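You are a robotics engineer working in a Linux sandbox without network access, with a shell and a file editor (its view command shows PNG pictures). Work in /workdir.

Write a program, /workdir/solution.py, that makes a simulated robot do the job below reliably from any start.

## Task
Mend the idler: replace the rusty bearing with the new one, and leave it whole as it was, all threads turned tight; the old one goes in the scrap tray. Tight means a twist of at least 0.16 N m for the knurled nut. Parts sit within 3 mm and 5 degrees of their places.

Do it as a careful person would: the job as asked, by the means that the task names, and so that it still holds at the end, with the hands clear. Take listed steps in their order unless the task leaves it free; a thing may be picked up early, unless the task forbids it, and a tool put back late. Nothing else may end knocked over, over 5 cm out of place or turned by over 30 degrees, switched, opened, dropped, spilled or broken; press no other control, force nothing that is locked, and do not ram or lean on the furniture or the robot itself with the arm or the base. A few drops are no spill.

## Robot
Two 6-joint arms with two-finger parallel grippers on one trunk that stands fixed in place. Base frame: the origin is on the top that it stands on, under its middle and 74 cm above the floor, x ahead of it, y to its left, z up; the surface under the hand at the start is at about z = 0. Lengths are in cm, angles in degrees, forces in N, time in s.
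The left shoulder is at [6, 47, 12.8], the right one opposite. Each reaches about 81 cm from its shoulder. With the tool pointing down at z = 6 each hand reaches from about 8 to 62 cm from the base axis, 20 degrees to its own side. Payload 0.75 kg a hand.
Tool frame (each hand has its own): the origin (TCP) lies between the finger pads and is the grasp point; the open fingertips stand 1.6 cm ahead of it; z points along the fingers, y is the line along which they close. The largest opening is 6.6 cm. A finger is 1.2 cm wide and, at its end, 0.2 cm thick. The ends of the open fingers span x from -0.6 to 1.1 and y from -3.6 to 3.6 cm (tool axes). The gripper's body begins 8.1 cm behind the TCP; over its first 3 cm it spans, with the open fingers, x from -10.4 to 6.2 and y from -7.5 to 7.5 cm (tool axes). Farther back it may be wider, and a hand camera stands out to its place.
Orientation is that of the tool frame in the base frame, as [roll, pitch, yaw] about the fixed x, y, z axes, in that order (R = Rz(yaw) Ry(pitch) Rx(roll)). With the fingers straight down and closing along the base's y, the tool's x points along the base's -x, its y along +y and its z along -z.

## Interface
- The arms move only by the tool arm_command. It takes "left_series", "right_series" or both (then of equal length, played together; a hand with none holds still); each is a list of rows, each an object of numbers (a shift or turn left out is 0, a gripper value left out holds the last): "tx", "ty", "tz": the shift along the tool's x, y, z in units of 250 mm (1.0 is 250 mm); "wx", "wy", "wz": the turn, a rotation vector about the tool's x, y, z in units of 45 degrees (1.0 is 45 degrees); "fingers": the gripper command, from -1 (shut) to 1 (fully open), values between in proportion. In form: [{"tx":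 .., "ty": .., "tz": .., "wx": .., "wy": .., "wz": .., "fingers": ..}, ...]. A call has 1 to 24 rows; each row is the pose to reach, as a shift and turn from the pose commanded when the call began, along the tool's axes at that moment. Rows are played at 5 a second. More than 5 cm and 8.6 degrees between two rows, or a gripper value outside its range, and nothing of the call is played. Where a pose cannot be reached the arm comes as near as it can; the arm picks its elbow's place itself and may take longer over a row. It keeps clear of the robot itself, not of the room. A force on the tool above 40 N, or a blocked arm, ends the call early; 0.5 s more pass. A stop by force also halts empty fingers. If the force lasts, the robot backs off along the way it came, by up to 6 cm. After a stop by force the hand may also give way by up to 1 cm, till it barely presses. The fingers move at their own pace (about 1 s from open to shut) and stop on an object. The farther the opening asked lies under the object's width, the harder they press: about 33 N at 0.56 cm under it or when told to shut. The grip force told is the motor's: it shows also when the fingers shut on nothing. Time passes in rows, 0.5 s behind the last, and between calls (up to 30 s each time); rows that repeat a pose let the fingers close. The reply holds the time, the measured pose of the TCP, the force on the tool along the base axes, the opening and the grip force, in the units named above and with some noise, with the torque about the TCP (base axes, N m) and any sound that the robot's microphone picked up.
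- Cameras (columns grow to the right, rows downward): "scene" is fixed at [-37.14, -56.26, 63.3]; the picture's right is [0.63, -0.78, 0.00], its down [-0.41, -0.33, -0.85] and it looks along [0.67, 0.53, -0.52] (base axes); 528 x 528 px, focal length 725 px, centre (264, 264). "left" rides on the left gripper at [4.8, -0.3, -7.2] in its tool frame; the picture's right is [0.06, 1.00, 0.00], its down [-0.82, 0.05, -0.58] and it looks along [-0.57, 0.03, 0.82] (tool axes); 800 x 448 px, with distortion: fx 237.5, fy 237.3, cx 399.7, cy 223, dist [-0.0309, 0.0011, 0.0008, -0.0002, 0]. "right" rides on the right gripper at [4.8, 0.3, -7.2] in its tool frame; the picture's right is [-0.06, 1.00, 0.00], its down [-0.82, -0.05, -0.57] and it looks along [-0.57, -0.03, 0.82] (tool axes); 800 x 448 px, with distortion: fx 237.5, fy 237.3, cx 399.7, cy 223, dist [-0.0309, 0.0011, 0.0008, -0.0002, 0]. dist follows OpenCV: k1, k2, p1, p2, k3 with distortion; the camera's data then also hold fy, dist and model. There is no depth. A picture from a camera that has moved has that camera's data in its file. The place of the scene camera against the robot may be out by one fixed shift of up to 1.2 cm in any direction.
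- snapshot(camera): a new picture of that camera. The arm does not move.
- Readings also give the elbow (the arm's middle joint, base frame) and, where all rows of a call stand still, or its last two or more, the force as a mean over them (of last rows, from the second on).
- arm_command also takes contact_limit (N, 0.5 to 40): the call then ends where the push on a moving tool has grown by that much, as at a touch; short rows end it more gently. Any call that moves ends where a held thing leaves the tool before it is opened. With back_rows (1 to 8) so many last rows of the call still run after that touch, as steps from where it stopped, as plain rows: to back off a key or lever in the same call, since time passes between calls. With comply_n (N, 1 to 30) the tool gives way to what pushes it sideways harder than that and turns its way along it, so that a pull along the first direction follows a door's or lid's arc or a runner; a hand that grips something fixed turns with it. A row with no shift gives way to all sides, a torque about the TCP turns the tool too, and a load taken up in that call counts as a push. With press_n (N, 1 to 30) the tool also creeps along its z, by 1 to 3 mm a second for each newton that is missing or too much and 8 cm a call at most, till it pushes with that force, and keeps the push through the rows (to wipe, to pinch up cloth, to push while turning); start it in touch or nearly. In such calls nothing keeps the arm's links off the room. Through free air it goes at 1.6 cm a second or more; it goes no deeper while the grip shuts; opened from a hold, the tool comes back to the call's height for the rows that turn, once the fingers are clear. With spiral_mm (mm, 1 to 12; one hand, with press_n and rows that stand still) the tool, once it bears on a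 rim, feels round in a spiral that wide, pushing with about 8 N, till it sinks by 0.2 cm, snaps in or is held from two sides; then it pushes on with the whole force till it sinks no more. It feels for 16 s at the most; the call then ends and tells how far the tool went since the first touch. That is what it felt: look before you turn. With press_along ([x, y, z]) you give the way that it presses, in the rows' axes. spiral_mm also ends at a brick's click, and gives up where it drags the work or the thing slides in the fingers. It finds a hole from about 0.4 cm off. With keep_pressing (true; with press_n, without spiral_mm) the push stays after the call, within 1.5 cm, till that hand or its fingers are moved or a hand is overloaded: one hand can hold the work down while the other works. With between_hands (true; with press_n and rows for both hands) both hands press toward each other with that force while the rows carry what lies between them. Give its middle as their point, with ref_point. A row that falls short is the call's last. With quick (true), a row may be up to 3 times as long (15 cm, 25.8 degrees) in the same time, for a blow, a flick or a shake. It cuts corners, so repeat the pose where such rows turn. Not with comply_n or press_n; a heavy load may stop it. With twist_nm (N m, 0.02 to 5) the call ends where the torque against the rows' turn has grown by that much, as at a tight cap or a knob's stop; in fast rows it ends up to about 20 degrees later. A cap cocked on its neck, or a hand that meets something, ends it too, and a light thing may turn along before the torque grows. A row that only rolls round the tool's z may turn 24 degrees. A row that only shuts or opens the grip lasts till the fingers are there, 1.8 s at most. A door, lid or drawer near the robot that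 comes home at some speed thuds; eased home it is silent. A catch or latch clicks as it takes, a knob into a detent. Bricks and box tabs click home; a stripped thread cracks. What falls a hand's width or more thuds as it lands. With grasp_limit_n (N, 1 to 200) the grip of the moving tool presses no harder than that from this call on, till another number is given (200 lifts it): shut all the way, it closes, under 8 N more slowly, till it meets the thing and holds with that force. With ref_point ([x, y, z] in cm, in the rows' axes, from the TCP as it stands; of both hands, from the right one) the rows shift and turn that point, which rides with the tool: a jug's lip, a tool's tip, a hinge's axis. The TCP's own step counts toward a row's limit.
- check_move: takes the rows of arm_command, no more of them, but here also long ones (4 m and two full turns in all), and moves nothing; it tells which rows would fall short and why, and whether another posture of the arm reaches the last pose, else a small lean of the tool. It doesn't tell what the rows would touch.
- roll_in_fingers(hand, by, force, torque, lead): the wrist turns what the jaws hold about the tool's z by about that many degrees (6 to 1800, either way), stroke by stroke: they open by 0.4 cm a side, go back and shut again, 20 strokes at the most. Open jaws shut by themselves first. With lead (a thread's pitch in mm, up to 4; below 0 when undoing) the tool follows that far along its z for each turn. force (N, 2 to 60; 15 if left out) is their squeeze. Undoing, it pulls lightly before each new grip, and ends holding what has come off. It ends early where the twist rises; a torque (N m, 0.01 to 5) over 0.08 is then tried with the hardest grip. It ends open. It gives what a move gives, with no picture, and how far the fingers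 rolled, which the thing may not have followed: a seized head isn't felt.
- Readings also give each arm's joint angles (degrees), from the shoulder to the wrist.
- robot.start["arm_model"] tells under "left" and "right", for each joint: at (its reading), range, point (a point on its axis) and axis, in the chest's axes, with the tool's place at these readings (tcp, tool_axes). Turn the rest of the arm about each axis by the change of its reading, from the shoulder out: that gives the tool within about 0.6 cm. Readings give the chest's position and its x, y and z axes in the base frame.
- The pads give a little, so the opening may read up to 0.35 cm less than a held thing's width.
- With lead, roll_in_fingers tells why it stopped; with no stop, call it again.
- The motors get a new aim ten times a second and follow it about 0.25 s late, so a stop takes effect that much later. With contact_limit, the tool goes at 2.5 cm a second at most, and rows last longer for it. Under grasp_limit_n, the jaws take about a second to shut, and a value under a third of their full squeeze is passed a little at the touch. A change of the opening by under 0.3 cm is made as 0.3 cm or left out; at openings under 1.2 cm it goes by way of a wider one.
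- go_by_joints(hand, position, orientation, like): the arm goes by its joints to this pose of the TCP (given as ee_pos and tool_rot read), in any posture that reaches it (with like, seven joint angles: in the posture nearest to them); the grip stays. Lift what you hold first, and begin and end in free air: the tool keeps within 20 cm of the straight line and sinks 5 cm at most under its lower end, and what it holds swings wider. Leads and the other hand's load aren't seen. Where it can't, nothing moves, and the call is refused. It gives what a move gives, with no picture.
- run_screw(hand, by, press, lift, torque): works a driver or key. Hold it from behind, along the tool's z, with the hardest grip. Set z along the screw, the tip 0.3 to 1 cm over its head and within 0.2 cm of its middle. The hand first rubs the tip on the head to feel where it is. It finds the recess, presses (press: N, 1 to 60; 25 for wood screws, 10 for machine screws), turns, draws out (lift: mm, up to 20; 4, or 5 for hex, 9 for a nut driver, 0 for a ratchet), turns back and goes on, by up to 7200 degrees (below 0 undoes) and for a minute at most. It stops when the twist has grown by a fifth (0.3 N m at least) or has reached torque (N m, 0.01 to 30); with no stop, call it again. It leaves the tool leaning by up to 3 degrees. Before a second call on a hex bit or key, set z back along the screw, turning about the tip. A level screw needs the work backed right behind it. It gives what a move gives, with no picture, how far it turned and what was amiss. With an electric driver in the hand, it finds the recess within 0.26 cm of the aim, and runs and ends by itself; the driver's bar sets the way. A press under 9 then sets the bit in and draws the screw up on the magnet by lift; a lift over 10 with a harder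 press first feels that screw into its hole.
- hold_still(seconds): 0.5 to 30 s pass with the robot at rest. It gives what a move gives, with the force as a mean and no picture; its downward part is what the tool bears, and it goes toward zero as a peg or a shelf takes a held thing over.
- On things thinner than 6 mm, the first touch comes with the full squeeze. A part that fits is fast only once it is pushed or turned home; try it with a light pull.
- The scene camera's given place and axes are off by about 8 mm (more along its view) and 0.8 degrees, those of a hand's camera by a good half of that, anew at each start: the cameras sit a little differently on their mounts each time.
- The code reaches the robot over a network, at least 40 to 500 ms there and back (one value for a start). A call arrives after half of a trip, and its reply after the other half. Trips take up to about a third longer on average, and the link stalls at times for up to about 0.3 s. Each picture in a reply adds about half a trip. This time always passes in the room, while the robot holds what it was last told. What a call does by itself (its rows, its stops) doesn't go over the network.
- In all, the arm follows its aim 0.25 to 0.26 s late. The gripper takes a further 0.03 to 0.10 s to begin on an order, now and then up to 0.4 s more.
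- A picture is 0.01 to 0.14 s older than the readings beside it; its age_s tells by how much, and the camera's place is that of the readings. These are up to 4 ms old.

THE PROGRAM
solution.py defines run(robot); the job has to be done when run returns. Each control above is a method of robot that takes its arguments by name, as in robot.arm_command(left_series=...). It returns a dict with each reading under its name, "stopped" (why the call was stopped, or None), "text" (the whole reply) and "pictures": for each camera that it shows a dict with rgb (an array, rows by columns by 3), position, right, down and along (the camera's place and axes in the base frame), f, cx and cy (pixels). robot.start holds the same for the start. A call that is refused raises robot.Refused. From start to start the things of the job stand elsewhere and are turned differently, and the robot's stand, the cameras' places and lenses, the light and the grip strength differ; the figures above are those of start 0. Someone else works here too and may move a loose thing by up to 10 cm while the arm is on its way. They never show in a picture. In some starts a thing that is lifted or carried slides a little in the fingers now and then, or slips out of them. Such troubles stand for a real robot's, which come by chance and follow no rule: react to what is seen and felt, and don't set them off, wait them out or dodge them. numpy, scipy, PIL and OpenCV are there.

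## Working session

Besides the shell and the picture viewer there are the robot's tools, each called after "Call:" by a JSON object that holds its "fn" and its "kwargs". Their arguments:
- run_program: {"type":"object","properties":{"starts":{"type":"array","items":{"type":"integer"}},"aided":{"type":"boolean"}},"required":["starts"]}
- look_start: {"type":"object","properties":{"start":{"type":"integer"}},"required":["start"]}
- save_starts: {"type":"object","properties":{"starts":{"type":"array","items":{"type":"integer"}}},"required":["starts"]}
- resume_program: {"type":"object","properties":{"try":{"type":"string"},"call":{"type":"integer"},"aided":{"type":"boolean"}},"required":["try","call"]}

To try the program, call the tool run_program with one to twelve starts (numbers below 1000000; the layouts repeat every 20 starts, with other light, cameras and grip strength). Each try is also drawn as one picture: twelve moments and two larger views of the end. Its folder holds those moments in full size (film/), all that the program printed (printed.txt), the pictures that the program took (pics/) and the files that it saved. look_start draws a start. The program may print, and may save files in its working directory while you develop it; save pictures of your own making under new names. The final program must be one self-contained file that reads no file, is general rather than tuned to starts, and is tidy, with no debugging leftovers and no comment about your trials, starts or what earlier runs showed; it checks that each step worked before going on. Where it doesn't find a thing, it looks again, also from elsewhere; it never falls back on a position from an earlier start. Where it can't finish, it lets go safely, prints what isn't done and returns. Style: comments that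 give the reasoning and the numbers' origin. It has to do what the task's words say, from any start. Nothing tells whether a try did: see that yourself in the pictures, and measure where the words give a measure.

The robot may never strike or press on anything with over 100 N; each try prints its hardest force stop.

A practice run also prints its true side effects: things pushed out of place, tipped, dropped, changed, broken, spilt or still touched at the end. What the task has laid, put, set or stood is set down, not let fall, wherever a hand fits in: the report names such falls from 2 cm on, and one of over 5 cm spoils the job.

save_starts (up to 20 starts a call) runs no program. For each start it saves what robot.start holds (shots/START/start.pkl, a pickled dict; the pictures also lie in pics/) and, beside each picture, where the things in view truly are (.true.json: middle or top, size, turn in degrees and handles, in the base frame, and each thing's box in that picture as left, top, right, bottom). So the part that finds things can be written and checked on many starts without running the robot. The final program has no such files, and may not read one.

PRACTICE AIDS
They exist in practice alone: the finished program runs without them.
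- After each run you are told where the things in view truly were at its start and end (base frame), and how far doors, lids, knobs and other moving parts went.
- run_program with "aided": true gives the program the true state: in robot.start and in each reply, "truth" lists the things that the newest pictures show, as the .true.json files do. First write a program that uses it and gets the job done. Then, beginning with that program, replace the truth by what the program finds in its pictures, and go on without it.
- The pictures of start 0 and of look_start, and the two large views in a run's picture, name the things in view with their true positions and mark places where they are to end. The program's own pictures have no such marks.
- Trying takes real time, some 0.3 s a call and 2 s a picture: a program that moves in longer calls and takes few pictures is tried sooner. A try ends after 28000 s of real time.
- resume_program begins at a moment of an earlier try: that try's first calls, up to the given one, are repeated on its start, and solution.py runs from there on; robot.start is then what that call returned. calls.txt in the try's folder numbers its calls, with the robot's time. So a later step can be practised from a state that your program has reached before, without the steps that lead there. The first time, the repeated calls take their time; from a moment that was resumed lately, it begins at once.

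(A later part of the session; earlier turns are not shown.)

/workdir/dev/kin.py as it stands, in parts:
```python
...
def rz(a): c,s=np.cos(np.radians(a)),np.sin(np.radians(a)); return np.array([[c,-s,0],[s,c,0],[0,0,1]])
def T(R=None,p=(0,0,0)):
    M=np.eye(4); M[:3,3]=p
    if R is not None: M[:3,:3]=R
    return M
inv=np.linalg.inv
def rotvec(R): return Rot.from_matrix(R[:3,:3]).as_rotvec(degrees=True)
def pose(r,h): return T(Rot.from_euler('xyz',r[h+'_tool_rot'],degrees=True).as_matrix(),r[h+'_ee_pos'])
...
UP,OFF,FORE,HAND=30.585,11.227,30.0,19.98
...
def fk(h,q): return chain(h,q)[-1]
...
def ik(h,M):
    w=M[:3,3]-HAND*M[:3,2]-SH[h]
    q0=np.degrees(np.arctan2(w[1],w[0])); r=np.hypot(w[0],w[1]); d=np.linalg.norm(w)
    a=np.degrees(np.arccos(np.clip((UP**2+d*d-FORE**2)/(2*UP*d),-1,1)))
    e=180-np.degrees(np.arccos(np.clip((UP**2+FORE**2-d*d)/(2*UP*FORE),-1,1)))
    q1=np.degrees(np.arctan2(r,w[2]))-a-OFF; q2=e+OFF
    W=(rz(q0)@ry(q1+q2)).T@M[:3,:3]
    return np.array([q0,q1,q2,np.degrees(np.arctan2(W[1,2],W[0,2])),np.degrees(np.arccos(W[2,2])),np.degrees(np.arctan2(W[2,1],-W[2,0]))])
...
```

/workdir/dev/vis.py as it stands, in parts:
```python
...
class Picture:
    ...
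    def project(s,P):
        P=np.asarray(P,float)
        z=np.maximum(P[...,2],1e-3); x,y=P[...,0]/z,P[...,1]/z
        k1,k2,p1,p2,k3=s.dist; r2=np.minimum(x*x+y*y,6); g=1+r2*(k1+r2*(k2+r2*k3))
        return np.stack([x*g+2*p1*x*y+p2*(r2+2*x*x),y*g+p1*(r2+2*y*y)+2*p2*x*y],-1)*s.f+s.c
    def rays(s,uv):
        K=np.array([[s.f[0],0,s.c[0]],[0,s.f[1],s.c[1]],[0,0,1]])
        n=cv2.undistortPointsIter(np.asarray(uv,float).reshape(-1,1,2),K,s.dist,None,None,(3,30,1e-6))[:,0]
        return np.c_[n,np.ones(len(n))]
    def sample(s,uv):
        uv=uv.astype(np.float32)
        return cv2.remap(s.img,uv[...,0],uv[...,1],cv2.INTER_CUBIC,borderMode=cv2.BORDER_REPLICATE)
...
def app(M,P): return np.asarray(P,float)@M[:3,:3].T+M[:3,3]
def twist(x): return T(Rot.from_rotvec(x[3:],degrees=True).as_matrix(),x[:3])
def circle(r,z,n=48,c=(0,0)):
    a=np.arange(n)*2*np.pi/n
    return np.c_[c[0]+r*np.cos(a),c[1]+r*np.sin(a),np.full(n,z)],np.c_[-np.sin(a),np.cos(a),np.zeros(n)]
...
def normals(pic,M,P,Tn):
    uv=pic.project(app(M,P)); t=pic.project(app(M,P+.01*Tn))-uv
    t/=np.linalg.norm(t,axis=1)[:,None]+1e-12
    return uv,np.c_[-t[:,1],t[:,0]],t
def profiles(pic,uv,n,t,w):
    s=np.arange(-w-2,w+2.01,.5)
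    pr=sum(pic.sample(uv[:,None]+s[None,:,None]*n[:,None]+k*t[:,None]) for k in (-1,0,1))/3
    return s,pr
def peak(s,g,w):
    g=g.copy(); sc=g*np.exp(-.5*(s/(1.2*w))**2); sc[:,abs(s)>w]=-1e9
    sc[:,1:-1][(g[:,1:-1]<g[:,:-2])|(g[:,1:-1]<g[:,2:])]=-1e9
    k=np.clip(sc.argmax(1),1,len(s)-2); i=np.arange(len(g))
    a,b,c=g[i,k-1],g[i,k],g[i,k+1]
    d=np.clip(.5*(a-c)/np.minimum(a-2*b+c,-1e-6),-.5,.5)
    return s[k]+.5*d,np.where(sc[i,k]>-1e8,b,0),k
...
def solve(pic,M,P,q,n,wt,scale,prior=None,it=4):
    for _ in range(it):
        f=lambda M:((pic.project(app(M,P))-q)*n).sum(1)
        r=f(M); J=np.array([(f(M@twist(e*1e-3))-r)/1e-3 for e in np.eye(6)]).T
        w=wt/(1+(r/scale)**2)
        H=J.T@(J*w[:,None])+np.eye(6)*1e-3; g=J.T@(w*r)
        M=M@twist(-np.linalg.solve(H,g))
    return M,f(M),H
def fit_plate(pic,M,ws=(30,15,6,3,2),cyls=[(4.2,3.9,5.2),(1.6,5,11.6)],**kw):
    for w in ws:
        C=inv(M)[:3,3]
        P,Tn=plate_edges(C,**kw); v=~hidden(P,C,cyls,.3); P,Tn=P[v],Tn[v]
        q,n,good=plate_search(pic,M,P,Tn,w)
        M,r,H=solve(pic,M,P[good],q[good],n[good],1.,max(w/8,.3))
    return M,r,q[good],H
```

Call:
{"fn": "run_program", "kwargs": {"starts": [1,3,6,10,11,12,15,18], "aided": true}}

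```text
start 1: the program ran to its end; ended at 146 s after 106 calls; force stops 0; side effects: none; picture: runs/004_start1/film.png
truly, at the start (base frame, cm): idler bracket middle [21.3, 5.1, 5.5], turned -130.0 degrees; new bearing middle [40.4, 29.0, 1.5], turned -142.0 degrees; step pulley middle [21.3, 5.1, 6.4], turned -130.0 degrees; flanged bush middle [21.3, 5.1, 8.4], turned -130.0 degrees; end washer middle [21.3, 5.1, 9.9], turned -130.0 degrees; knurled nut middle [21.3, 5.1, 10.9], turned -130.0 degrees; scrap top [32.1, -24.5, 0.4], turned -89.0 degrees; scrap tray middle [32.1, -24.5, 1.3], turned -89.0 degrees; pulley leaflet middle [55.7, -0.7, 13.3], turned -97.0 degrees; spares board middle [42.7, 35.7, 0.8], turned -86.0 degrees
truly, at the end (base frame, cm): idler bracket middle [21.3, 5.1, 5.5], turned -130.0 degrees; new bearing middle [40.4, 29.0, 1.5], turned -142.0 degrees; step pulley middle [21.3, 5.1, 6.4], turned -130.0 degrees; flanged bush middle [21.3, 5.1, 8.4], turned -130.0 degrees; end washer middle [21.3, 5.1, 9.9], turned -130.0 degrees; knurled nut middle [21.3, 5.1, 10.9], turned -130.0 degrees; scrap top [32.1, -24.5, 0.4], turned -89.0 degrees; spares board middle [42.7, 35.7, 0.8], turned -86.0 degrees; scrap tray middle [32.1, -24.5, 1.3], turned -89.0 degrees

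start 3: the program ran to its end; ended at 163 s after 106 calls; force stops 0; side effects: none; picture: runs/004_start3/film.png
truly, at the start (base frame, cm): idler bracket middle [22.4, 7.9, 5.5], turned -56.0 degrees; new bearing middle [32.6, 45.9, 1.5], turned -29.0 degrees; step pulley middle [22.4, 7.9, 6.4], turned -56.0 degrees; end washer middle [22.4, 7.9, 9.9], turned -56.0 degrees; knurled nut middle [22.4, 7.9, 10.9], turned -56.0 degrees; scrap top [33.0, -22.7, 0.4], turned -112.0 degrees; pulley leaflet middle [55.3, -0.3, 13.3], turned -87.0 degrees; scrap tray middle [33.0, -22.7, 1.3], turned -112.0 degrees; spares board middle [30.2, 42.8, 0.8], turned -114.0 degrees
truly, at the end (base frame, cm): idler bracket middle [22.4, 7.9, 5.5], turned -56.0 degrees; new bearing middle [32.6, 45.9, 1.5], turned -29.0 degrees; step pulley middle [22.4, 7.9, 6.4], turned -56.0 degrees; flanged bush middle [22.4, 7.9, 8.4], turned -56.0 degrees; end washer middle [22.4, 7.9, 9.9], turned -56.0 degrees; knurled nut middle [22.4, 7.9, 10.9], turned -56.0 degrees; scrap top [33.0, -22.7, 0.4], turned -112.0 degrees; spares board middle [30.2, 42.8, 0.8], turned -114.0 degrees; scrap tray middle [33.0, -22.7, 1.3], turned -112.0 degrees

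start 6: the program ran to its end; ended at 172 s after 106 calls; force stops 0; side effects: none; picture: runs/004_start6/film.png
truly, at the start (base frame, cm): idler bracket middle [23.3, 1.7, 5.5], turned -159.0 degrees; new bearing middle [34.4, 37.9, 1.5], turned -13.0 degrees; step pulley middle [23.3, 1.7, 6.4], turned -159.0 degrees; flanged bush middle [23.3, 1.7, 8.4], turned -159.0 degrees; end washer middle [23.3, 1.7, 9.9], turned -159.0 degrees; knurled nut middle [23.3, 1.7, 10.9], turned -159.0 degrees; scrap top [29.8, -23.5, 0.4], turned -92.0 degrees; scrap tray middle [29.8, -23.5, 1.3], turned -92.0 degrees; pulley leaflet middle [49.3, -1.4, 13.3], turned -89.0 degrees; spares board middle [30.0, 36.5, 0.8], turned -91.0 degrees
truly, at the end (base frame, cm): idler bracket middle [23.3, 1.7, 5.5], turned -159.0 degrees; new bearing middle [34.4, 37.9, 1.5], turned -13.0 degrees; step pulley middle [23.3, 1.7, 6.4], turned -159.0 degrees; flanged bush middle [23.3, 1.7, 8.4], turned -159.0 degrees; end washer middle [23.3, 1.7, 9.9], turned -159.0 degrees; knurled nut middle [23.3, 1.7, 10.9], turned -159.0 degrees; scrap top [29.8, -23.5, 0.4], turned -92.0 degrees; spares board middle [30.0, 36.5, 0.8], turned -91.0 degrees; scrap tray middle [29.8, -23.5, 1.3], turned -92.0 degrees

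start 10: the program ran to its end; ended at 143 s after 106 calls; force stops 0; side effects: none; picture: runs/004_start10/film.png
truly, at the start (base frame, cm): idler bracket middle [26.4, 3.2, 5.5], turned -101.0 degrees; new bearing middle [24.0, 37.5, 1.2], turned 123.0 degrees; step pulley middle [26.4, 3.2, 6.4], turned -101.0 degrees; flanged bush middle [26.4, 3.2, 8.4], turned -101.0 degrees; end washer middle [26.4, 3.2, 9.9], turned -101.0 degrees; knurled nut middle [26.4, 3.2, 10.9], turned -101.0 degrees; scrap top [39.4, -20.9, 0.4], turned -62.0 degrees; pulley leaflet middle [52.5, 16.0, 13.3], turned -83.0 degrees; scrap tray middle [39.4, -20.9, 1.3], turned -62.0 degrees; spares board middle [28.1, 42.1, 0.8], turned -64.0 degrees
truly, at the end (base frame, cm): idler bracket middle [26.4, 3.2, 5.5], turned -101.0 degrees; new bearing middle [24.0, 37.5, 1.2], turned 123.0 degrees; step pulley middle [26.4, 3.2, 6.4], turned -101.0 degrees; flanged bush middle [26.4, 3.2, 8.4], turned -101.0 degrees; end washer middle [26.4, 3.2, 9.9], turned -101.0 degrees; knurled nut middle [26.4, 3.2, 10.9], turned -101.0 degrees; scrap top [39.4, -20.9, 0.4], turned -62.0 degrees; spares board middle [28.1, 42.1, 0.8], turned -64.0 degrees; scrap tray middle [39.4, -20.9, 1.3], turned -62.0 degrees; pulley leaflet middle [52.5, 16.0, 13.3], turned -83.0 degrees

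start 11: the program ran to its end; ended at 141 s after 106 calls; force stops 0; side effects: none; picture: runs/004_start11/film.png
truly, at the start (base frame, cm): idler bracket middle [23.7, 5.9, 5.5], turned -80.0 degrees; new bearing middle [36.2, 37.6, 1.5], turned 79.0 degrees; step pulley middle [23.7, 5.9, 6.4], turned -80.0 degrees; flanged bush middle [23.7, 5.9, 8.4], turned -80.0 degrees; end washer middle [23.7, 5.9, 9.9], turned -80.0 degrees; knurled nut middle [23.7, 5.9, 10.9], turned -80.0 degrees; scrap top [37.9, -28.4, 0.4], turned -99.0 degrees; pulley leaflet middle [54.4, 17.0, 13.3], turned -89.0 degrees; scrap tray middle [37.9, -28.4, 1.3], turned -99.0 degrees; spares board middle [33.9, 34.7, 0.8], turned -88.0 degrees
truly, at the end (base frame, cm): idler bracket middle [23.7, 5.9, 5.5], turned -80.0 degrees; new bearing middle [36.2, 37.6, 1.5], turned 79.0 degrees; step pulley middle [23.7, 5.9, 6.4], turned -80.0 degrees; end washer middle [23.7, 5.9, 9.9], turned -80.0 degrees; knurled nut middle [23.7, 5.9, 10.9], turned -80.0 degrees; scrap top [37.9, -28.4, 0.4], turned -99.0 degrees; spares board middle [33.9, 34.7, 0.8], turned -88.0 degrees; scrap tray middle [37.9, -28.4, 1.3], turned -99.0 degrees; pulley leaflet middle [54.4, 17.0, 13.3], turned -89.0 degrees

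start 12: the program ran to its end; ended at 142 s after 106 calls; force stops 0; side effects: none; picture: runs/004_start12/film.png
truly, at the start (base frame, cm): idler bracket middle [26.5, 7.8, 5.5], turned -112.0 degrees; new bearing middle [27.2, 28.1, 1.5], turned -140.0 degrees; step pulley middle [26.5, 7.8, 6.4], turned -112.0 degrees; flanged bush middle [26.5, 7.8, 8.4], turned -112.0 degrees; end washer middle [26.5, 7.8, 9.9], turned -112.0 degrees; knurled nut middle [26.5, 7.8, 10.9], turned -112.0 degrees; scrap top [33.7, -26.7, 0.4], turned -75.0 degrees; pulley leaflet middle [50.0, 8.9, 13.3], turned -83.0 degrees; scrap tray middle [33.7, -26.7, 1.3], turned -75.0 degrees; spares board middle [26.8, 31.6, 0.8], turned -95.0 degrees
truly, at the end (base frame, cm): idler bracket middle [26.5, 7.8, 5.5], turned -112.0 degrees; new bearing middle [27.2, 28.1, 1.5], turned -140.0 degrees; step pulley middle [26.5, 7.8, 6.4], turned -112.0 degrees; flanged bush middle [26.5, 7.8, 8.4], turned -112.0 degrees; end washer middle [26.5, 7.8, 9.9], turned -112.0 degrees; knurled nut middle [26.5, 7.8, 10.9], turned -112.0 degrees; scrap top [33.7, -26.7, 0.4], turned -75.0 degrees; spares board middle [26.8, 31.6, 0.8], turned -95.0 degrees; scrap tray middle [33.7, -26.7, 1.3], turned -75.0 degrees

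start 15: the program ran to its end; ended at 150 s after 106 calls; force stops 0; side effects: none; picture: runs/004_start15/film.png
truly, at the start (base frame, cm): idler bracket middle [14.6, 2.6, 5.5], turned -87.0 degrees; new bearing middle [21.3, 28.9, 1.5], turned -85.0 degrees; step pulley middle [14.6, 2.6, 6.4], turned -87.0 degrees; flanged bush middle [14.6, 2.6, 8.4], turned -87.0 degrees; end washer middle [14.6, 2.6, 9.9], turned -87.0 degrees; knurled nut middle [14.6, 2.6, 10.9], turned -87.0 degrees; scrap top [22.7, -19.7, 0.4], turned -85.0 degrees; pulley leaflet middle [39.7, 12.6, 13.3], turned -94.0 degrees; scrap tray middle [22.7, -19.7, 1.3], turned -85.0 degrees; spares board middle [21.5, 35.7, 0.8], turned -128.0 degrees
truly, at the end (base frame, cm): idler bracket middle [14.6, 2.6, 5.5], turned -87.0 degrees; new bearing middle [21.3, 28.9, 1.5], turned -85.0 degrees; step pulley middle [14.6, 2.6, 6.4], turned -87.0 degrees; flanged bush middle [14.6, 2.6, 8.4], turned -87.0 degrees; end washer middle [14.6, 2.6, 9.9], turned -87.0 degrees; knurled nut middle [14.6, 2.6, 10.9], turned -87.0 degrees; scrap top [22.7, -19.7, 0.4], turned -85.0 degrees; spares board middle [21.5, 35.7, 0.8], turned -128.0 degrees; scrap tray middle [22.7, -19.7, 1.3], turned -85.0 degrees; pulley leaflet middle [39.7, 12.6, 13.3], turned -94.0 degrees

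start 18: the program ran to its end; ended at 133 s after 106 calls; force stops 0; side effects: none; picture: runs/004_start18/film.png
truly, at the start (base frame, cm): idler bracket middle [24.7, -1.2, 5.5], turned -115.0 degrees; new bearing middle [25.1, 44.0, 1.3], turned 8.0 degrees; step pulley middle [24.7, -1.2, 6.4], turned -115.0 degrees; flanged bush middle [24.7, -1.2, 8.4], turned -115.0 degrees; end washer middle [24.7, -1.2, 9.9], turned -115.0 degrees; knurled nut middle [24.7, -1.2, 10.9], turned -115.0 degrees; scrap top [31.1, -24.5, 0.4], turned -75.0 degrees; scrap tray middle [31.1, -24.5, 1.3], turned -75.0 degrees; pulley leaflet middle [49.3, 0.0, 13.3], turned -86.0 degrees; spares board middle [28.6, 37.5, 0.8], turned -69.0 degrees
truly, at the end (base frame, cm): idler bracket middle [24.7, -1.2, 5.5], turned -115.0 degrees; new bearing middle [25.1, 44.0, 1.3], turned 8.0 degrees; step pulley middle [24.7, -1.2, 6.4], turned -115.0 degrees; flanged bush middle [24.7, -1.2, 8.4], turned -115.0 degrees; end washer middle [24.7, -1.2, 9.9], turned -115.0 degrees; knurled nut middle [24.7, -1.2, 10.9], turned -115.0 degrees; scrap top [31.1, -24.5, 0.4], turned -75.0 degrees; spares board middle [28.6, 37.5, 0.8], turned -69.0 degrees; scrap tray middle [31.1, -24.5, 1.3], turned -75.0 degrees
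```

```bash
cd /workdir; df -h . | tail -1; du -sh runs; cat > dev/t2.py <<'EOF'
exec(open('dev/kin.py').read()); exec(open('dev/vis.py').read())
D=pickle.load(open('runs/004_start1/log.pkl','rb'))
L=[l for l in D['log'] if l['tag']=='finger' and l['h']=='left']
print([l['r']['left_opening'] for l in L])
ims=[cv2.resize((255*(l['pic']['rgb'][130:330,250:550,::-1]/255)**.6).astype(np.uint8),None,fx=2.2,fy=2.2,interpolation=cv2.INTER_CUBIC) for l in L[:6]]
cv2.imwrite('tmp/a.png',np.vstack([np.hstack(ims[:3]),np.hstack(ims[3:])]))
EOF
python3 dev/t2.py
```

```text
/dev/vda        252G  2.5G   79G   3% /
1019M	runs
[6.6, 5.3, 4.0, 2.6, 1.3, 0.0, 6.55]
```

View /workdir/tmp/a.png

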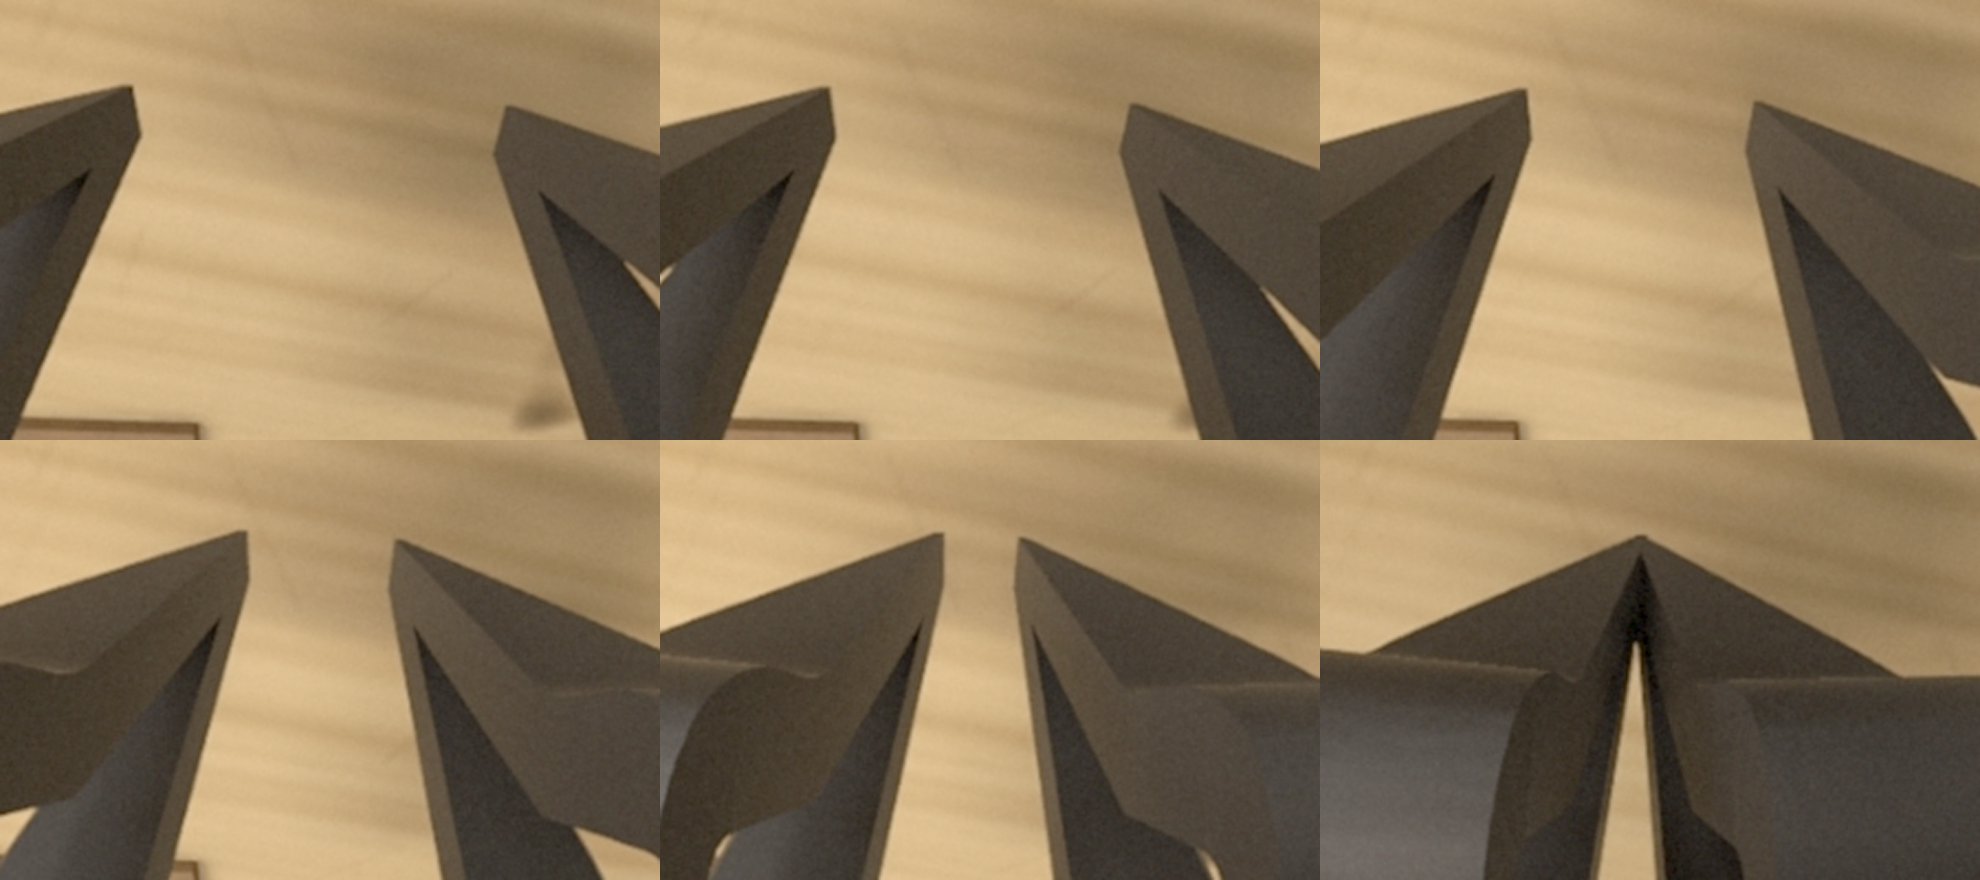

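```bash
cd /workdir; cat > dev/t3.py <<'EOF'
exec(open('dev/kin.py').read()); exec(open('dev/vis.py').read())
from scipy.optimize import least_squares
np.set_printoptions(precision=3,suppress=True,linewidth=200)
def lines(pic):
    R=cv2.GaussianBlur(pic.img[...,0],(0,0),.8); m=(R<0.5*np.median(R[120:170,350:450])).astype(np.uint8)
    m[:140]=0; m[300:]=0; m[:,:200]=0; m[:,600:]=0
    cs=sorted(cv2.findContours(m,cv2.RETR_EXTERNAL,cv2.CHAIN_APPROX_NONE)[0],key=cv2.contourArea)[-2:]
    cs.sort(key=lambda c:c[:,0,0].mean()); out=[]
    for sg,c in zip((-1,1),cs):
        c=c[:,0].astype(float); A=c[np.argmin(c[:,1]+sg*c[:,0]*.8)]
        near=c[np.linalg.norm(c-A,axis=1)<5]
        ring=lambda r:c[abs(np.linalg.norm(c-A,axis=1)-r)<1]
        o=ring(50); O=o[np.argmin(o[:,1])]; b=ring(20); B=b[np.argmax(b[:,1])]; f=ring(85); F=f[np.argmin(sg*f[:,0])]
        segs=[]
        for a,b,m0,m1 in ((O,A,0,6),(A,B,3,4),(B,F,5,0)):
            t=(b-a)/np.linalg.norm(b-a); n=np.array([-t[1],t[0]])*sg
            uv=a+np.arange(m0,np.linalg.norm(b-a)-m1,2)[:,None]*t
            N=np.tile(n,(len(uv),1)); s,pr=profiles(pic,uv,N,np.tile(t,(len(uv),1)),4)
            g=gaussian_filter1d(pr[...,0],1.2,axis=1,order=1)*2
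            d,st,k=peak(s,g,4); segs.append((uv+d[:,None]*n)[st>5])
        out.append(segs)
    return out
obs=[]; nom=[]; names=[]
for s in (1,3,6,10,11,12,15,18):
    D=pickle.load(open(f'runs/004_start{s}/log.pkl','rb'))
    for h in ('left','right'):
        L=[l for l in D['log'] if l['tag']=='finger' and l['h']==h]
        nom.append(inv(pose(L[0]['r'],h))@Picture(L[0]['pic']).told); names.append((s,h))
        for l in L[:5]:
            pic=Picture(l['pic'])
            try: ls=lines(pic)
            except Exception as e: print(s,h,e); continue
            for fi,segs in enumerate(ls):
                for k,sg in enumerate(segs):
                    if len(sg)>3: obs.append((len(nom)-1,fi,k,l['r'][h+'_opening'],pic.rays(sg)))
print(nom[0],nom[1],nom[2],sep='\n')
def unpack(x):
    return x[:24].reshape(2,4,3),x[24:].reshape(-1,6)
def res(x,split=False):
    V,E=unpack(x); out=[]; C=[n@twist(e) for n,e in zip(nom,E)]
    for ci,fi,k,op,ry_ in obs:
        sg=(-1,1)[fi]; P=V[fi,k:k+2]*[1,sg,1]+[0,sg*op/2,0]
        Pc=app(inv(C[ci]),P); n=np.cross(Pc[0],Pc[1]); n/=np.hypot(n[0],n[1])
        out.append(ry_@n*237)
    if split: return out
    return np.concatenate(out+[(E/[.3,.3,.3,.3,.3,.3]).ravel()*.5,(V[:,0,2]+1.5)*10,(V[:,3,2]+1.5)*10])
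V0=np.array([[1,1.5,-1.5],[.45,.05,1.6],[-.5,0,1.6],[-1.2,.1,-1.5]])
x0=np.r_[V0.ravel(),V0.ravel(),np.zeros(6*len(nom))]
r=least_squares(res,x0,loss='cauchy',f_scale=.3,max_nfev=25)
V,E=unpack(r.x); print(V); 
for n,e in zip(names,E): print(n,e)
print(np.median(abs(r.fun)),np.percentile(abs(r.fun),90))
EOF
time python3 dev/t3.py
```

```text
3 left attempt to get argmin of an empty sequence
3 left attempt to get argmin of an empty sequence
[[ 0.06  -0.817 -0.573  4.914]
 [ 0.998  0.05   0.034 -0.348]
 [ 0.001 -0.574  0.819 -7.144]
 [ 0.     0.     0.     1.   ]]
[[-0.06  -0.818 -0.572  4.694]
 [ 0.998 -0.049 -0.035  0.261]
 [ 0.    -0.573  0.819 -7.273]
 [ 0.     0.     0.     1.   ]]
[[ 0.059 -0.817 -0.574  4.861]
 [ 0.998  0.047  0.035 -0.364]
 [-0.002 -0.575  0.818 -7.11 ]
 [ 0.     0.     0.     1.   ]]
[[[ 1.385  1.707 -1.411]
  [ 0.902  0.142  1.544]
  [-0.102  0.121  1.396]
  [-1.21   0.435 -1.489]]

 [[ 1.356  1.578 -1.473]
  [ 0.886 -0.116  1.566]
  [-0.12  -0.139  1.399]
  [-1.203  0.165 -1.479]]]
(1, 'left') [ 0.124  0.307  0.188 -0.061 -0.     0.154]
(1, 'right') [ 0.569  0.012  0.407 -0.016  0.102  0.03 ]
(3, 'left') [ 0.255  0.375 -0.036 -0.055  0.048  0.012]
(3, 'right') [ 0.116  0.195  0.684 -0.024  0.053 -0.063]
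(6, 'left') [ 0.201 -0.039 -0.259  0.016  0.026 -0.027]
(6, 'right') [-0.048  0.769  0.103 -0.12   0.004 -0.101]
(10, 'left') [-0.016  0.155  0.273 -0.023  0.006 -0.104]
(10, 'right') [-0.228  0.388 -0.388 -0.04  -0.071  0.044]
(11, 'left') [-0.207  0.277  0.517 -0.049 -0.06   0.016]
(11, 'right') [ 0.054 -0.467 -0.527  0.066  0.007  0.017]
(12, 'left') [-0.271  0.122  0.306 -0.012 -0.07   0.032]
(12, 'right') [-0.09  -0.132  0.132  0.009 -0.016 -0.003]
(15, 'left') [ 0.42   0.211 -0.063 -0.034  0.086 -0.021]
(15, 'right') [-0.138 -0.184  0.492  0.013 -0.032  0.072]
(18, 'left') [-0.247 -0.18  -0.279  0.023 -0.03   0.003]
(18, 'right') [ 0.399 -0.072  0.056  0.01   0.071 -0.019]
0.1469784217539573 3.53466246068311
real	0m49.059s
user	0m54.315s
sys	0m0.228s
```

```bash
cd /workdir; cat >> dev/vis.py <<'EOF'
FINGER=np.array([[1.37,1.64,-1.44],[.89,.01,1.56],[-.11,-.01,1.40],[-1.21,.30,-1.48]])
def finger_edges(opening):
    P,Tn=[],[]
    for sg in (-1,1):
        V=(FINGER+[0,opening/2,0])*[1,sg,1]
        for k,(a,b,n) in enumerate(((.35,.92,16),(.2,.8,8),(.08,.8,16))):
            d=V[k+1]-V[k]
            P.append(V[k]+np.linspace(a,b,n)[:,None]*d); Tn.append(np.tile(d/np.linalg.norm(d)*sg,(n,1)))
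    return np.vstack(P),np.vstack(Tn)
def fit_fingers(pic,mount,opening):
    """mount: camera in tool. returns corrected mount"""
    P,Tn=finger_edges(opening); M=inv(mount)
    g=np.arange(-1.5,1.51,.15); best=None
    S=np.array(np.meshgrid(g,g,g[::2])).reshape(3,-1).T
    uv,n,t=normals(pic,M,P,Tn)
    U=pic.project(app(M,P)[None]+S[:,None])
    a,b=pic.sample(U+3*n)[...,0],pic.sample(U-3*n)[...,0]
    sc=np.clip((a-b)/(a+b+20),-.25,.25).mean(1)
    M=T(None,S[sc.argmax()])@M
    for w in (5,3,2):
        uv,n,t=normals(pic,M,P,Tn); s,pr=profiles(pic,uv,n,t,w+1)
        d,st,k=peak(s,gaussian_filter1d(pr[...,0],1.2,axis=1,order=1)*2,w); ok=st>4
        q=uv+d[:,None]*n
        for _ in range(3):
            f=lambda M:((pic.project(app(M,P))-q)*n).sum(1)[ok]
            r=f(M); J=np.array([(f(M@T(None,e*1e-3))-r)/1e-3 for e in np.eye(3)]).T
            wt=1/(1+(r/max(w/6,.4))**2)
            M=M@T(None,-np.linalg.solve(J.T@(J*wt[:,None])+1e-3*np.eye(3),J.T@(wt*r)))
    return inv(M),(abs(f(M))<.7).sum()/len(P),np.median(abs(f(M)))
EOF
cat > dev/t4.py <<'EOF'
exec(open('dev/kin.py').read()); exec(open('dev/vis.py').read())
from scipy.optimize import least_squares
np.set_printoptions(precision=2,suppress=True,linewidth=200)
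for i in range(0,8):
    d=pickle.load(open(f'shots/{i}/start.pkl','rb'))
    print([(inv(pose(d,h))@Picture(d['pictures'][h]).told)[:3,3] for h in ('left','right')])
out={}
for s in (1,3,6,10,11,12,15,18):
    D=pickle.load(open(f'runs/004_start{s}/log.pkl','rb')); b=D['truth']['idler bracket']
    B=T(rz(b['yaw']),[*b['centre'][:2],0])
    for h in ('left','right'):
        L=[l for l in D['log'] if l['h']==h and l['pic']]
        rel=np.array([inv(pose(l['r'],h))@Picture(l['pic']).told for l in L])
        m=np.median(rel,0); U,_,Vt=np.linalg.svd(m[:3,:3]); m[:3,:3]=U@Vt
        F=[fit_fingers(Picture(l['pic']),m,l['r'][h+'_opening']) for l in L]
        p=np.array([f[0][:3,3] for f in F]); v=np.array([l['tag']=='view' for l in L])
        print(s,h,m[:3,3],rel[:,:3,3].std(0),'fit',np.median(p[v],0),p[v].std(0),np.min([f[1] for f,k in zip(F,v) if k]).round(2),np.median([f[2] for f in F]).round(2),'| narrow',p[3]-np.median(p[v],0))
        mt=m.copy(); mt[:3,3]=np.median(p[v],0)
        rec=[]
        for l in L:
            if l['tag']!='view': continue
            pic=Picture(l['pic']); M,r,q,H=fit_plate(pic,inv(pic.told)@B)
            rec.append(dict(q=ik(h,pic.told@inv(m)),M=M,n=len(r),res=np.median(abs(r)),H=H,qc=ik(h,l['cmd'])))
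        out[s,h]=dict(rec=rec,B=B,mount=mt,told=m)
pickle.dump(out,open('tmp/cal.pkl','wb'))
EOF
time python3 dev/t4.py
```

```text
[array([ 4.9 , -0.36, -7.14]), array([ 4.7 ,  0.24, -7.24])]
[array([ 4.89, -0.34, -7.13]), array([ 4.71,  0.26, -7.26])]
[array([ 4.89, -0.36, -7.12]), array([ 4.67,  0.25, -7.27])]
[array([ 4.89, -0.35, -7.14]), array([ 4.67,  0.25, -7.25])]
[array([ 4.9 , -0.34, -7.11]), array([ 4.68,  0.26, -7.23])]
[array([ 4.9 , -0.34, -7.16]), array([ 4.68,  0.26, -7.28])]
[array([ 4.89, -0.36, -7.12]), array([ 4.8 ,  0.26, -7.15])]
[array([ 4.91, -0.34, -7.13]), array([ 4.7 ,  0.23, -7.26])]
1 left [ 4.9  -0.34 -7.13] [0.01 0.01 0.02] fit [ 4.55 -0.07 -7.16] [0.07 0.06 0.28] 0.61 0.12 | narrow [ 0.    0.01 -0.01]
1 right [ 4.7   0.26 -7.27] [0.01 0.02 0.02] fit [ 4.3   0.93 -6.59] [0. 0. 0.] 0.88 0.1 | narrow [ 0.01 -0.   -0.02]
3 left [ 4.89 -0.35 -7.13] [0.02 0.02 0.01] fit [ 4.6   0.04 -7.44] [0.   0.   0.01] 0.85 0.2 | narrow [-0.02 -0.    0.04]
3 right [ 4.69  0.26 -7.25] [0.02 0.01 0.01] fit [ 4.13  0.49 -6.78] [0.   0.   0.01] 0.84 0.15 | narrow [-0.02 -0.02  0.04]
6 left [ 4.9  -0.34 -7.13] [0.02 0.01 0.01] fit [ 5.32 -0.06 -8.05] [0. 0. 0.] 0.81 0.1 | narrow [ 0.  0. -0.]
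6 right [ 4.81  0.26 -7.17] [0.02 0.02 0.01] fit [ 4.11  0.31 -7.51] [0.   0.   0.01] 0.74 0.22 | narrow [-0.   -0.01 -0.04]
10 left [ 4.9  -0.34 -7.13] [0.01 0.01 0.02] fit [ 4.62 -0.2  -7.03] [0.   0.   0.01] 0.85 0.25 | narrow [ 0.   -0.   -0.02]
10 right [ 4.68  0.24 -7.25] [0.01 0.01 0.01] fit [ 4.57  0.13 -7.8 ] [0.   0.   0.01] 0.9 0.1 | narrow [ 0.01 -0.   -0.02]
11 left [ 4.89 -0.34 -7.13] [0.02 0.02 0.01] fit [ 4.35 -0.38 -6.85] [0. 0. 0.] 0.89 0.1 | narrow [ 0.01  0.01 -0.01]
11 right [ 4.68  0.25 -7.25] [0.01 0.01 0.02] fit [ 5.39  0.48 -7.49] [0. 0. 0.] 0.95 0.07 | narrow [ 0.   -0.01  0.  ]
12 left [ 4.89 -0.34 -7.13] [0.01 0.02 0.02] fit [ 4.6  -0.45 -6.94] [0. 0. 0.] 0.91 0.1 | narrow [-0.    0.01 -0.  ]
12 right [ 4.69  0.24 -7.25] [0.01 0.02 0.01] fit [ 4.74  0.27 -7.07] [0. 0. 0.] 0.85 0.18 | narrow [ 0.    0.01 -0.  ]
15 left [ 4.88 -0.35 -7.14] [0.02 0.02 0.01] fit [ 4.77  0.23 -7.31] [0.01 0.   0.01] 0.66 0.26 | narrow [-0.   -0.01 -0.01]
15 right [ 4.68  0.25 -7.25] [0.01 0.02 0.02] fit [ 4.55  0.2  -6.74] [0.06 0.05 0.13] 0.5 0.14 | narrow [-0.01  0.    0.01]
18 left [ 4.88 -0.35 -7.13] [0.01 0.01 0.02] fit [ 5.18 -0.48 -7.28] [0. 0. 0.] 0.94 0.1 | narrow [-0.01  0.    0.02]
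18 right [ 4.69  0.25 -7.25] [0.01 0.01 0.02] fit [ 4.75  0.4  -6.85] [0. 0. 0.] 0.76 0.12 | narrow [-0.01 -0.    0.03]
real	0m20.986s
user	0m22.773s
sys	0m1.679s
```

```bash
cd /workdir; cat > dev/t5.py <<'EOF'
exec(open('dev/kin.py').read()); exec(open('dev/vis.py').read())
from scipy.optimize import least_squares
np.set_printoptions(precision=2,suppress=True,linewidth=220)
cal=pickle.load(open('tmp/cal.pkl','rb'))
def grav(q):
    u=np.sin(np.radians(q[1]+OFF)); f=np.sin(np.radians(q[1]+q[2])); w=np.sin(np.radians(q[1]+q[2]+q[4]))
    return u,f,w
for mode in range(3):
  print('mode',mode)
  for (s,h),c in cal.items():
    rec=[r for r in c['rec'] if r['n']>60 and r['res']<.3]
    def res(x,raw=False):
        out=[]
        for r in rec:
            q=r['q']; u,f,w=grav(q)
            dq=x[:6]+np.array([0,x[12]*u,x[13]*f,0,x[14]*w,0])*(mode>0)
            tool=fk(h,q+dq)@T(None,[0,0,x[15]]); cam=tool@T(None,[0,0,1.5])@twist(np.r_[0,0,0,x[6:9]])@T(None,[0,0,-1.5])@c['mount']
            M=inv(cam)@c['B']@T(rz(x[11]),[x[9],x[10],0])
            D=inv(r['M'])@M; e=np.r_[D[:3,3],rotvec(D)]
            if raw:
                D=inv(tool)@cam@r['M']@inv(M)@inv(cam)@tool; out.append(np.r_[D[:3,3],rotvec(D)])
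            else:
                C=inv(r['H'])*.3**2+np.diag([.02,.02,.02,.05,.05,.05])**2
                out.append(np.linalg.solve(np.linalg.cholesky(C),e))
        if raw: return np.array(out)
        return np.concatenate(out+[x/np.r_[[2]*6,[.4]*3,.03,.03,.3,2,2,2,.3] if mode<2 else x/np.r_[[2]*6,[.4]*3,1,1,3,2,2,2,.3]])
    r=least_squares(res,np.zeros(16),loss='soft_l1')
    print(s,h[0],len(rec),'off',r.x[:6],'mnt',r.x[6:9],'B',r.x[9:12],'flex',r.x[12:],'rms',res(r.x,True).std(0),round(r.cost))
EOF
time python3 dev/t5.py
```

```text
mode 0
1 l 10 off [ 1.2  -0.57  0.82 -1.41  0.96 -0.51] mnt [-0.09 -0.12 -0.02] B [-0.   -0.02  0.56] flex [0.   0.   0.   0.11] rms [0.9  2.87 2.76 7.94 4.52 2.49] 205
1 r 18 off [ 0.15  0.12  0.3   1.3  -2.53 -0.6 ] mnt [-0.16 -0.42 -0.02] B [-0.45 -0.01  0.48] flex [0.   0.   0.   0.21] rms [0.14 0.15 0.16 0.36 0.42 0.16] 90
3 l 10 off [-0.1   1.24 -0.41  2.35  0.89  2.08] mnt [0.16 0.2  0.06] B [ 0.  -0.   0.9] flex [ 0.    0.    0.   -0.28] rms [0.66 0.54 0.38 1.21 1.32 0.59] 96
3 r 15 off [-0.24 -0.23  0.54  0.84 -1.3  -2.3 ] mnt [-0.22 -0.36 -0.06] B [-0.03  0.35  0.2 ] flex [0.  0.  0.  0.4] rms [0.2  0.26 0.15 0.59 0.55 0.18] 122
6 l 7 off [ 0.48 -2.31  2.69 -2.59 -2.55  1.96] mnt [ 0.07 -0.49  0.06] B [-0.    0.02 -0.08] flex [0.   0.   0.   0.51] rms [0.53 1.13 0.61 2.38 1.48 1.17] 91
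6 r 16 off [-0.17  0.2   0.27 -1.04  0.72 -2.62] mnt [-0.15 -0.73 -0.06] B [ 0.01  0.01 -0.93] flex [-0.    0.    0.    0.38] rms [0.68 1.32 1.69 2.71 2.89 1.54] 234
10 l 18 off [-2.33  0.16 -0.22  1.14 -3.87 -3.92] mnt [ 0.25 -0.28 -0.07] B [ 0.72  0.05 -2.09] flex [0.   0.   0.   0.35] rms [1.32 0.56 0.68 1.43 2.58 0.38] 303
10 r 18 off [-0.94 -0.55  0.74  2.56 -0.5  -0.92] mnt [-0.17 -0.1  -0.03] B [-0.3   0.   -0.19] flex [0.   0.   0.   0.37] rms [0.14 0.35 0.1  0.93 0.37 0.25] 88
11 l 8 off [-0.2   1.29 -1.22  2.19  1.61 -0.6 ] mnt [ 0.23 -0.37 -0.02] B [-0.   -0.    1.19] flex [-0.   0.   0.  -0.1] rms [0.67 0.52 0.55 1.07 1.82 0.53] 57
11 r 17 off [-0.19 -0.44  0.53  0.87 -0.74  0.56] mnt [-0.43  0.02  0.02] B [-0.18  0.02  0.22] flex [0.   0.   0.   0.32] rms [0.28 0.23 0.24 0.61 0.94 0.23] 129
12 l 17 off [-2.14  0.27 -0.02  2.82 -4.86 -2.16] mnt [ 0.04  0.09 -0.06] B [ 0.03  1.25 -1.22] flex [0.   0.   0.   0.34] rms [0.44 0.68 0.37 1.71 1.13 0.27] 223
12 r 18 off [ 0.34 -0.06  0.48 -0.72 -0.7  -2.7 ] mnt [ 0.09 -0.52 -0.07] B [-0.15 -0.   -0.07] flex [0.   0.   0.   0.46] rms [0.17 0.26 0.15 0.75 0.55 0.15] 90
15 l 17 off [ 0.16  0.41  0.12  1.5   1.45 -2.54] mnt [-0.05  0.45 -0.06] B [-0.05 -0.01  0.66] flex [-0.    0.    0.    0.17] rms [0.18 0.21 0.09 0.56 0.36 0.12] 91
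15 r 18 off [ 1.46  0.03 -0.16  1.31 -3.95 -3.77] mnt [-0.16 -0.6  -0.07] B [-0.62  0.01  1.88] flex [0.   0.   0.   0.31] rms [1.59 0.77 0.46 1.53 3.31 0.58] 356
18 l 18 off [-0.74  0.11  0.24  2.85  0.15 -0.01] mnt [ 0.04  0.06 -0.  ] B [-0.01 -0.01 -0.34] flex [-0.    0.    0.    0.25] rms [0.34 0.53 0.37 1.1  1.06 0.5 ] 144
18 r 18 off [-0.82 -0.37  0.07  3.05 -0.72 -2.04] mnt [ 0.03 -0.18 -0.06] B [-0.31 -0.   -0.1 ] flex [0.   0.   0.   0.31] rms [0.13 0.12 0.08 0.26 0.28 0.1 ] 76
mode 1
1 l 10 off [ 1.16 -0.22  0.21 -1.39  1.05 -0.6 ] mnt [-0.11 -0.18 -0.02] B [0.01 0.   0.58] flex [-0.56  0.46 -0.04  0.05] rms [0.91 2.88 2.74 7.94 4.53 2.5 ] 200
1 r 18 off [ 0.14 -0.13  1.88  1.32 -2.5  -0.64] mnt [-0.16 -0.43 -0.02] B [-0.39 -0.01  0.53] flex [ 0.09 -1.45  0.39  0.31] rms [0.13 0.15 0.15 0.37 0.41 0.16] 86
3 l 10 off [ 0.04  1.49 -0.42  2.2   1.41  2.11] mnt [0.17 0.09 0.06] B [ 0.02 -0.01  1.03] flex [-0.71 -0.53  0.37 -0.03] rms [0.67 0.54 0.4  1.2  1.29 0.59] 87
3 r 15 off [ 0.04 -1.61  4.33  0.7  -1.73 -2.18] mnt [-0.29 -0.3  -0.06] B [-0.01  0.02  0.36] flex [ 1.   -2.68  0.1   0.45] rms [0.2  0.27 0.12 0.6  0.55 0.19] 101
6 l 7 off [ 0.41 -2.51  3.68 -2.49 -2.53  1.95] mnt [ 0.07 -0.45  0.06] B [-0.    0.02 -0.18] flex [ 0.28 -0.99  0.02  0.58] rms [0.53 1.12 0.6  2.36 1.48 1.17] 90
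6 r 16 off [-0.15  0.63 -0.63 -1.04  0.82 -2.54] mnt [-0.12 -0.78 -0.06] B [-0.   -0.01 -1.01] flex [-0.19  0.7  -0.43  0.2 ] rms [0.68 1.32 1.68 2.73 2.89 1.55] 231
10 l 18 off [-2.08 -1.14  0.46  1.2  -3.49 -4.1 ] mnt [ 0.31 -0.4  -0.07] B [ 0.21  0.05 -1.64] flex [ 0.71 -0.05  0.69  0.78] rms [1.32 0.57 0.67 1.44 2.58 0.38] 290
10 r 18 off [-0.95 -0.79  1.32  2.55 -0.56 -0.92] mnt [-0.18 -0.09 -0.03] B [-0.25  0.   -0.2 ] flex [ 0.16 -0.39  0.08  0.4 ] rms [0.13 0.35 0.1  0.93 0.36 0.25] 87
11 l 8 off [-0.17  1.39 -0.8   2.17  2.21 -0.49] mnt [ 0.23 -0.43 -0.02] B [ 0.   -0.    1.14] flex [ 0.07 -1.04  0.66  0.14] rms [0.67 0.52 0.54 1.05 1.81 0.55] 54
11 r 17 off [-0.27 -1.21  3.03  0.86 -0.99  0.49] mnt [-0.46  0.05  0.02] B [-0.04  0.02  0.2 ] flex [ 0.34 -1.87  0.48  0.49] rms [0.28 0.25 0.23 0.66 0.94 0.24] 123
12 l 17 off [-2.46 -0.34 -1.81  2.9  -4.42 -2.22] mnt [ 0.07 -0.02 -0.06] B [ 0.03  1.   -1.46] flex [0.37 1.9  0.7  0.65] rms [0.42 0.68 0.37 1.72 1.07 0.27] 217
12 r 18 off [ 0.31 -0.37  1.09 -0.7  -0.63 -2.75] mnt [ 0.06 -0.5  -0.07] B [-0.09 -0.   -0.04] flex [ 0.19 -0.53  0.49  0.6 ] rms [0.16 0.26 0.15 0.77 0.55 0.15] 86
15 l 17 off [ 0.15  0.64  1.1   1.52  1.62 -2.48] mnt [-0.03  0.46 -0.06] B [-0.01 -0.    0.6 ] flex [-0.16 -1.3   0.33  0.21] rms [0.18 0.21 0.09 0.57 0.39 0.12] 87
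15 r 18 off [ 1.44 -0.22  0.83  1.3  -3.72 -3.85] mnt [-0.15 -0.58 -0.07] B [-0.57  0.01  1.96] flex [ 0.09 -1.09  0.61  0.53] rms [1.6  0.76 0.46 1.52 3.32 0.58] 347
18 l 18 off [-0.73  0.12  0.66  2.84  0.    0.  ] mnt [0.03 0.07 0.  ] B [-0.01 -0.01 -0.34] flex [ 0.05 -0.29 -0.21  0.15] rms [0.34 0.53 0.37 1.1  1.06 0.5 ] 142
18 r 18 off [-0.86 -1.01  1.55  3.08 -0.76 -2.08] mnt [ 0.04 -0.18 -0.06] B [-0.14 -0.   -0.1 ] flex [ 0.37 -1.04  0.3   0.46] rms [0.13 0.12 0.07 0.27 0.28 0.1 ] 68
mode 2
1 l 10 off [ 0.84 -0.09  0.19 -1.46  0.99 -0.58] mnt [-0.11 -0.15 -0.02] B [ 0.3  -0.08  0.28] flex [-0.65  0.38 -0.1   0.03] rms [0.91 2.88 2.75 7.93 4.54 2.5 ] 198
1 r 18 off [ 0.15  0.24  1.33  1.33 -2.51 -0.66] mnt [-0.17 -0.42 -0.03] B [-0.55 -0.1   0.57] flex [-0.12 -1.24  0.33  0.3 ] rms [0.13 0.15 0.15 0.39 0.41 0.16] 69
3 l 10 off [-0.09  2.28 -1.14  2.26  1.54  2.2 ] mnt [0.19 0.1  0.06] B [ 0.45 -0.17  0.81] flex [-1.07 -0.76  0.56 -0.02] rms [0.67 0.53 0.39 1.21 1.32 0.58] 80
3 r 15 off [-0.01 -0.79  3.84  0.7  -1.76 -2.3 ] mnt [-0.32 -0.33 -0.06] B [-0.16  0.27  0.42] flex [ 0.57 -2.8  -0.23  0.33] rms [0.2  0.27 0.12 0.63 0.54 0.19] 97
6 l 7 off [ 0.15 -0.94  2.52 -1.94 -2.24  2.3 ] mnt [ 0.32 -0.18  0.06] B [-0.07  0.65 -0.93] flex [ 0.   -1.55 -0.55  0.39] rms [0.52 1.16 0.53 2.36 1.39 1.2 ] 84
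6 r 16 off [-0.02  0.85 -0.72 -1.03  0.75 -2.49] mnt [-0.11 -0.79 -0.06] B [ 0.02 -0.15 -0.93] flex [-0.29  0.67 -0.59  0.14] rms [0.68 1.32 1.68 2.73 2.88 1.55] 228
10 l 18 off [-1.24 -0.07  0.12  1.21 -3.74 -3.92] mnt [ 0.22 -0.29 -0.07] B [ 0.17  0.89 -1.  ] flex [ 0.17 -0.46  0.4   0.54] rms [1.33 0.57 0.68 1.46 2.58 0.38] 267
10 r 18 off [-0.78 -0.48  0.95  2.56 -0.61 -0.91] mnt [-0.17 -0.08 -0.03] B [-0.41 -0.13 -0.04] flex [ 0.01 -0.25 -0.03  0.33] rms [0.14 0.35 0.09 0.94 0.37 0.25] 77
11 l 8 off [-0.22  1.39 -0.73  2.11  2.27 -0.53] mnt [ 0.23 -0.42 -0.02] B [ 0.01 -0.08  1.15] flex [ 0.13 -1.16  0.66  0.14] rms [0.67 0.52 0.53 1.04 1.8  0.56] 51
11 r 17 off [-0.23 -0.66  2.23  0.85 -1.03  0.44] mnt [-0.47  0.09  0.02] B [-0.3   0.13  0.3 ] flex [ 0.04 -1.59  0.47  0.48] rms [0.28 0.26 0.23 0.72 0.95 0.23] 117
12 l 17 off [-1.94  0.4  -2.01  2.91 -4.82 -2.2 ] mnt [ 0.07  0.09 -0.06] B [-0.06  1.48 -0.98] flex [-0.02  1.77  0.17  0.38] rms [0.43 0.7  0.37 1.72 1.11 0.27] 175
12 r 18 off [ 0.28  0.02  0.72 -0.71 -0.59 -2.69] mnt [ 0.05 -0.5  -0.07] B [-0.23  0.05 -0.13] flex [ 0.01 -0.5   0.41  0.54] rms [0.16 0.27 0.15 0.77 0.54 0.15] 81
15 l 17 off [ 0.05  0.34  1.65  1.5   1.56 -2.55] mnt [-0.03  0.47 -0.06] B [-0.12 -0.12  0.58] flex [ 0.   -1.53  0.3   0.21] rms [0.18 0.21 0.09 0.56 0.37 0.12] 85
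15 r 18 off [ 0.85  0.57  0.14  1.25 -3.78 -3.93] mnt [-0.19 -0.57 -0.07] B [-0.73  0.63  1.44] flex [-0.32 -1.    0.47  0.38] rms [1.6  0.76 0.46 1.5  3.34 0.58] 318
18 l 18 off [-0.57 -0.22  1.01  2.85  0.18 -0.05] mnt [ 0.05  0.05 -0.  ] B [-0.24 -0.   -0.12] flex [ 0.21 -0.5  -0.04  0.28] rms [0.35 0.53 0.37 1.09 1.06 0.5 ] 141
18 r 18 off [-0.64 -0.69  1.26  3.06 -0.8  -2.05] mnt [ 0.04 -0.17 -0.06] B [-0.27 -0.18  0.1 ] flex [ 0.2  -0.99  0.23  0.39] rms [0.13 0.12 0.07 0.27 0.28 0.1 ] 61
real	0m39.691s
user	0m39.817s
sys	0m0.052s
```

```bash
cd /workdir; cat > dev/t6.py <<'EOF'
exec(open('dev/kin.py').read()); exec(open('dev/vis.py').read())
ims=[]
for s,h in ((1,'left'),(6,'left'),(15,'right'),(12,'left')):
    D=pickle.load(open(f'runs/004_start{s}/log.pkl','rb')); b=D['truth']['idler bracket']
    B=T(rz(b['yaw']),[*b['centre'][:2],0])
    for l in [l for l in D['log'] if l['h']==h and l['tag']=='view'][:12:3]:
        pic=Picture(l['pic']); M,r,q,H=fit_plate(pic,inv(pic.told)@B)
        c=pic.project(app(inv(pic.told)@B,[0,0,3])); x0=int(np.clip(c[0]-100,0,600)); y0=int(np.clip(c[1]-90,0,200))
        im=cv2.resize(pic.rgb[y0:y0+180,x0:x0+200,::-1],None,fx=2.5,fy=2.5,interpolation=cv2.INTER_CUBIC)
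        for u in q: cv2.circle(im,tuple(np.round((u-[x0,y0]+.5)*2.5-.5).astype(int)),1,(0,0,255),-1)
        ims.append(im)
cv2.imwrite('tmp/a.png',np.vstack([np.hstack(ims[i:i+4]) for i in range(0,16,4)]))
EOF
python3 dev/t6.py
```

```text
(no output)
```

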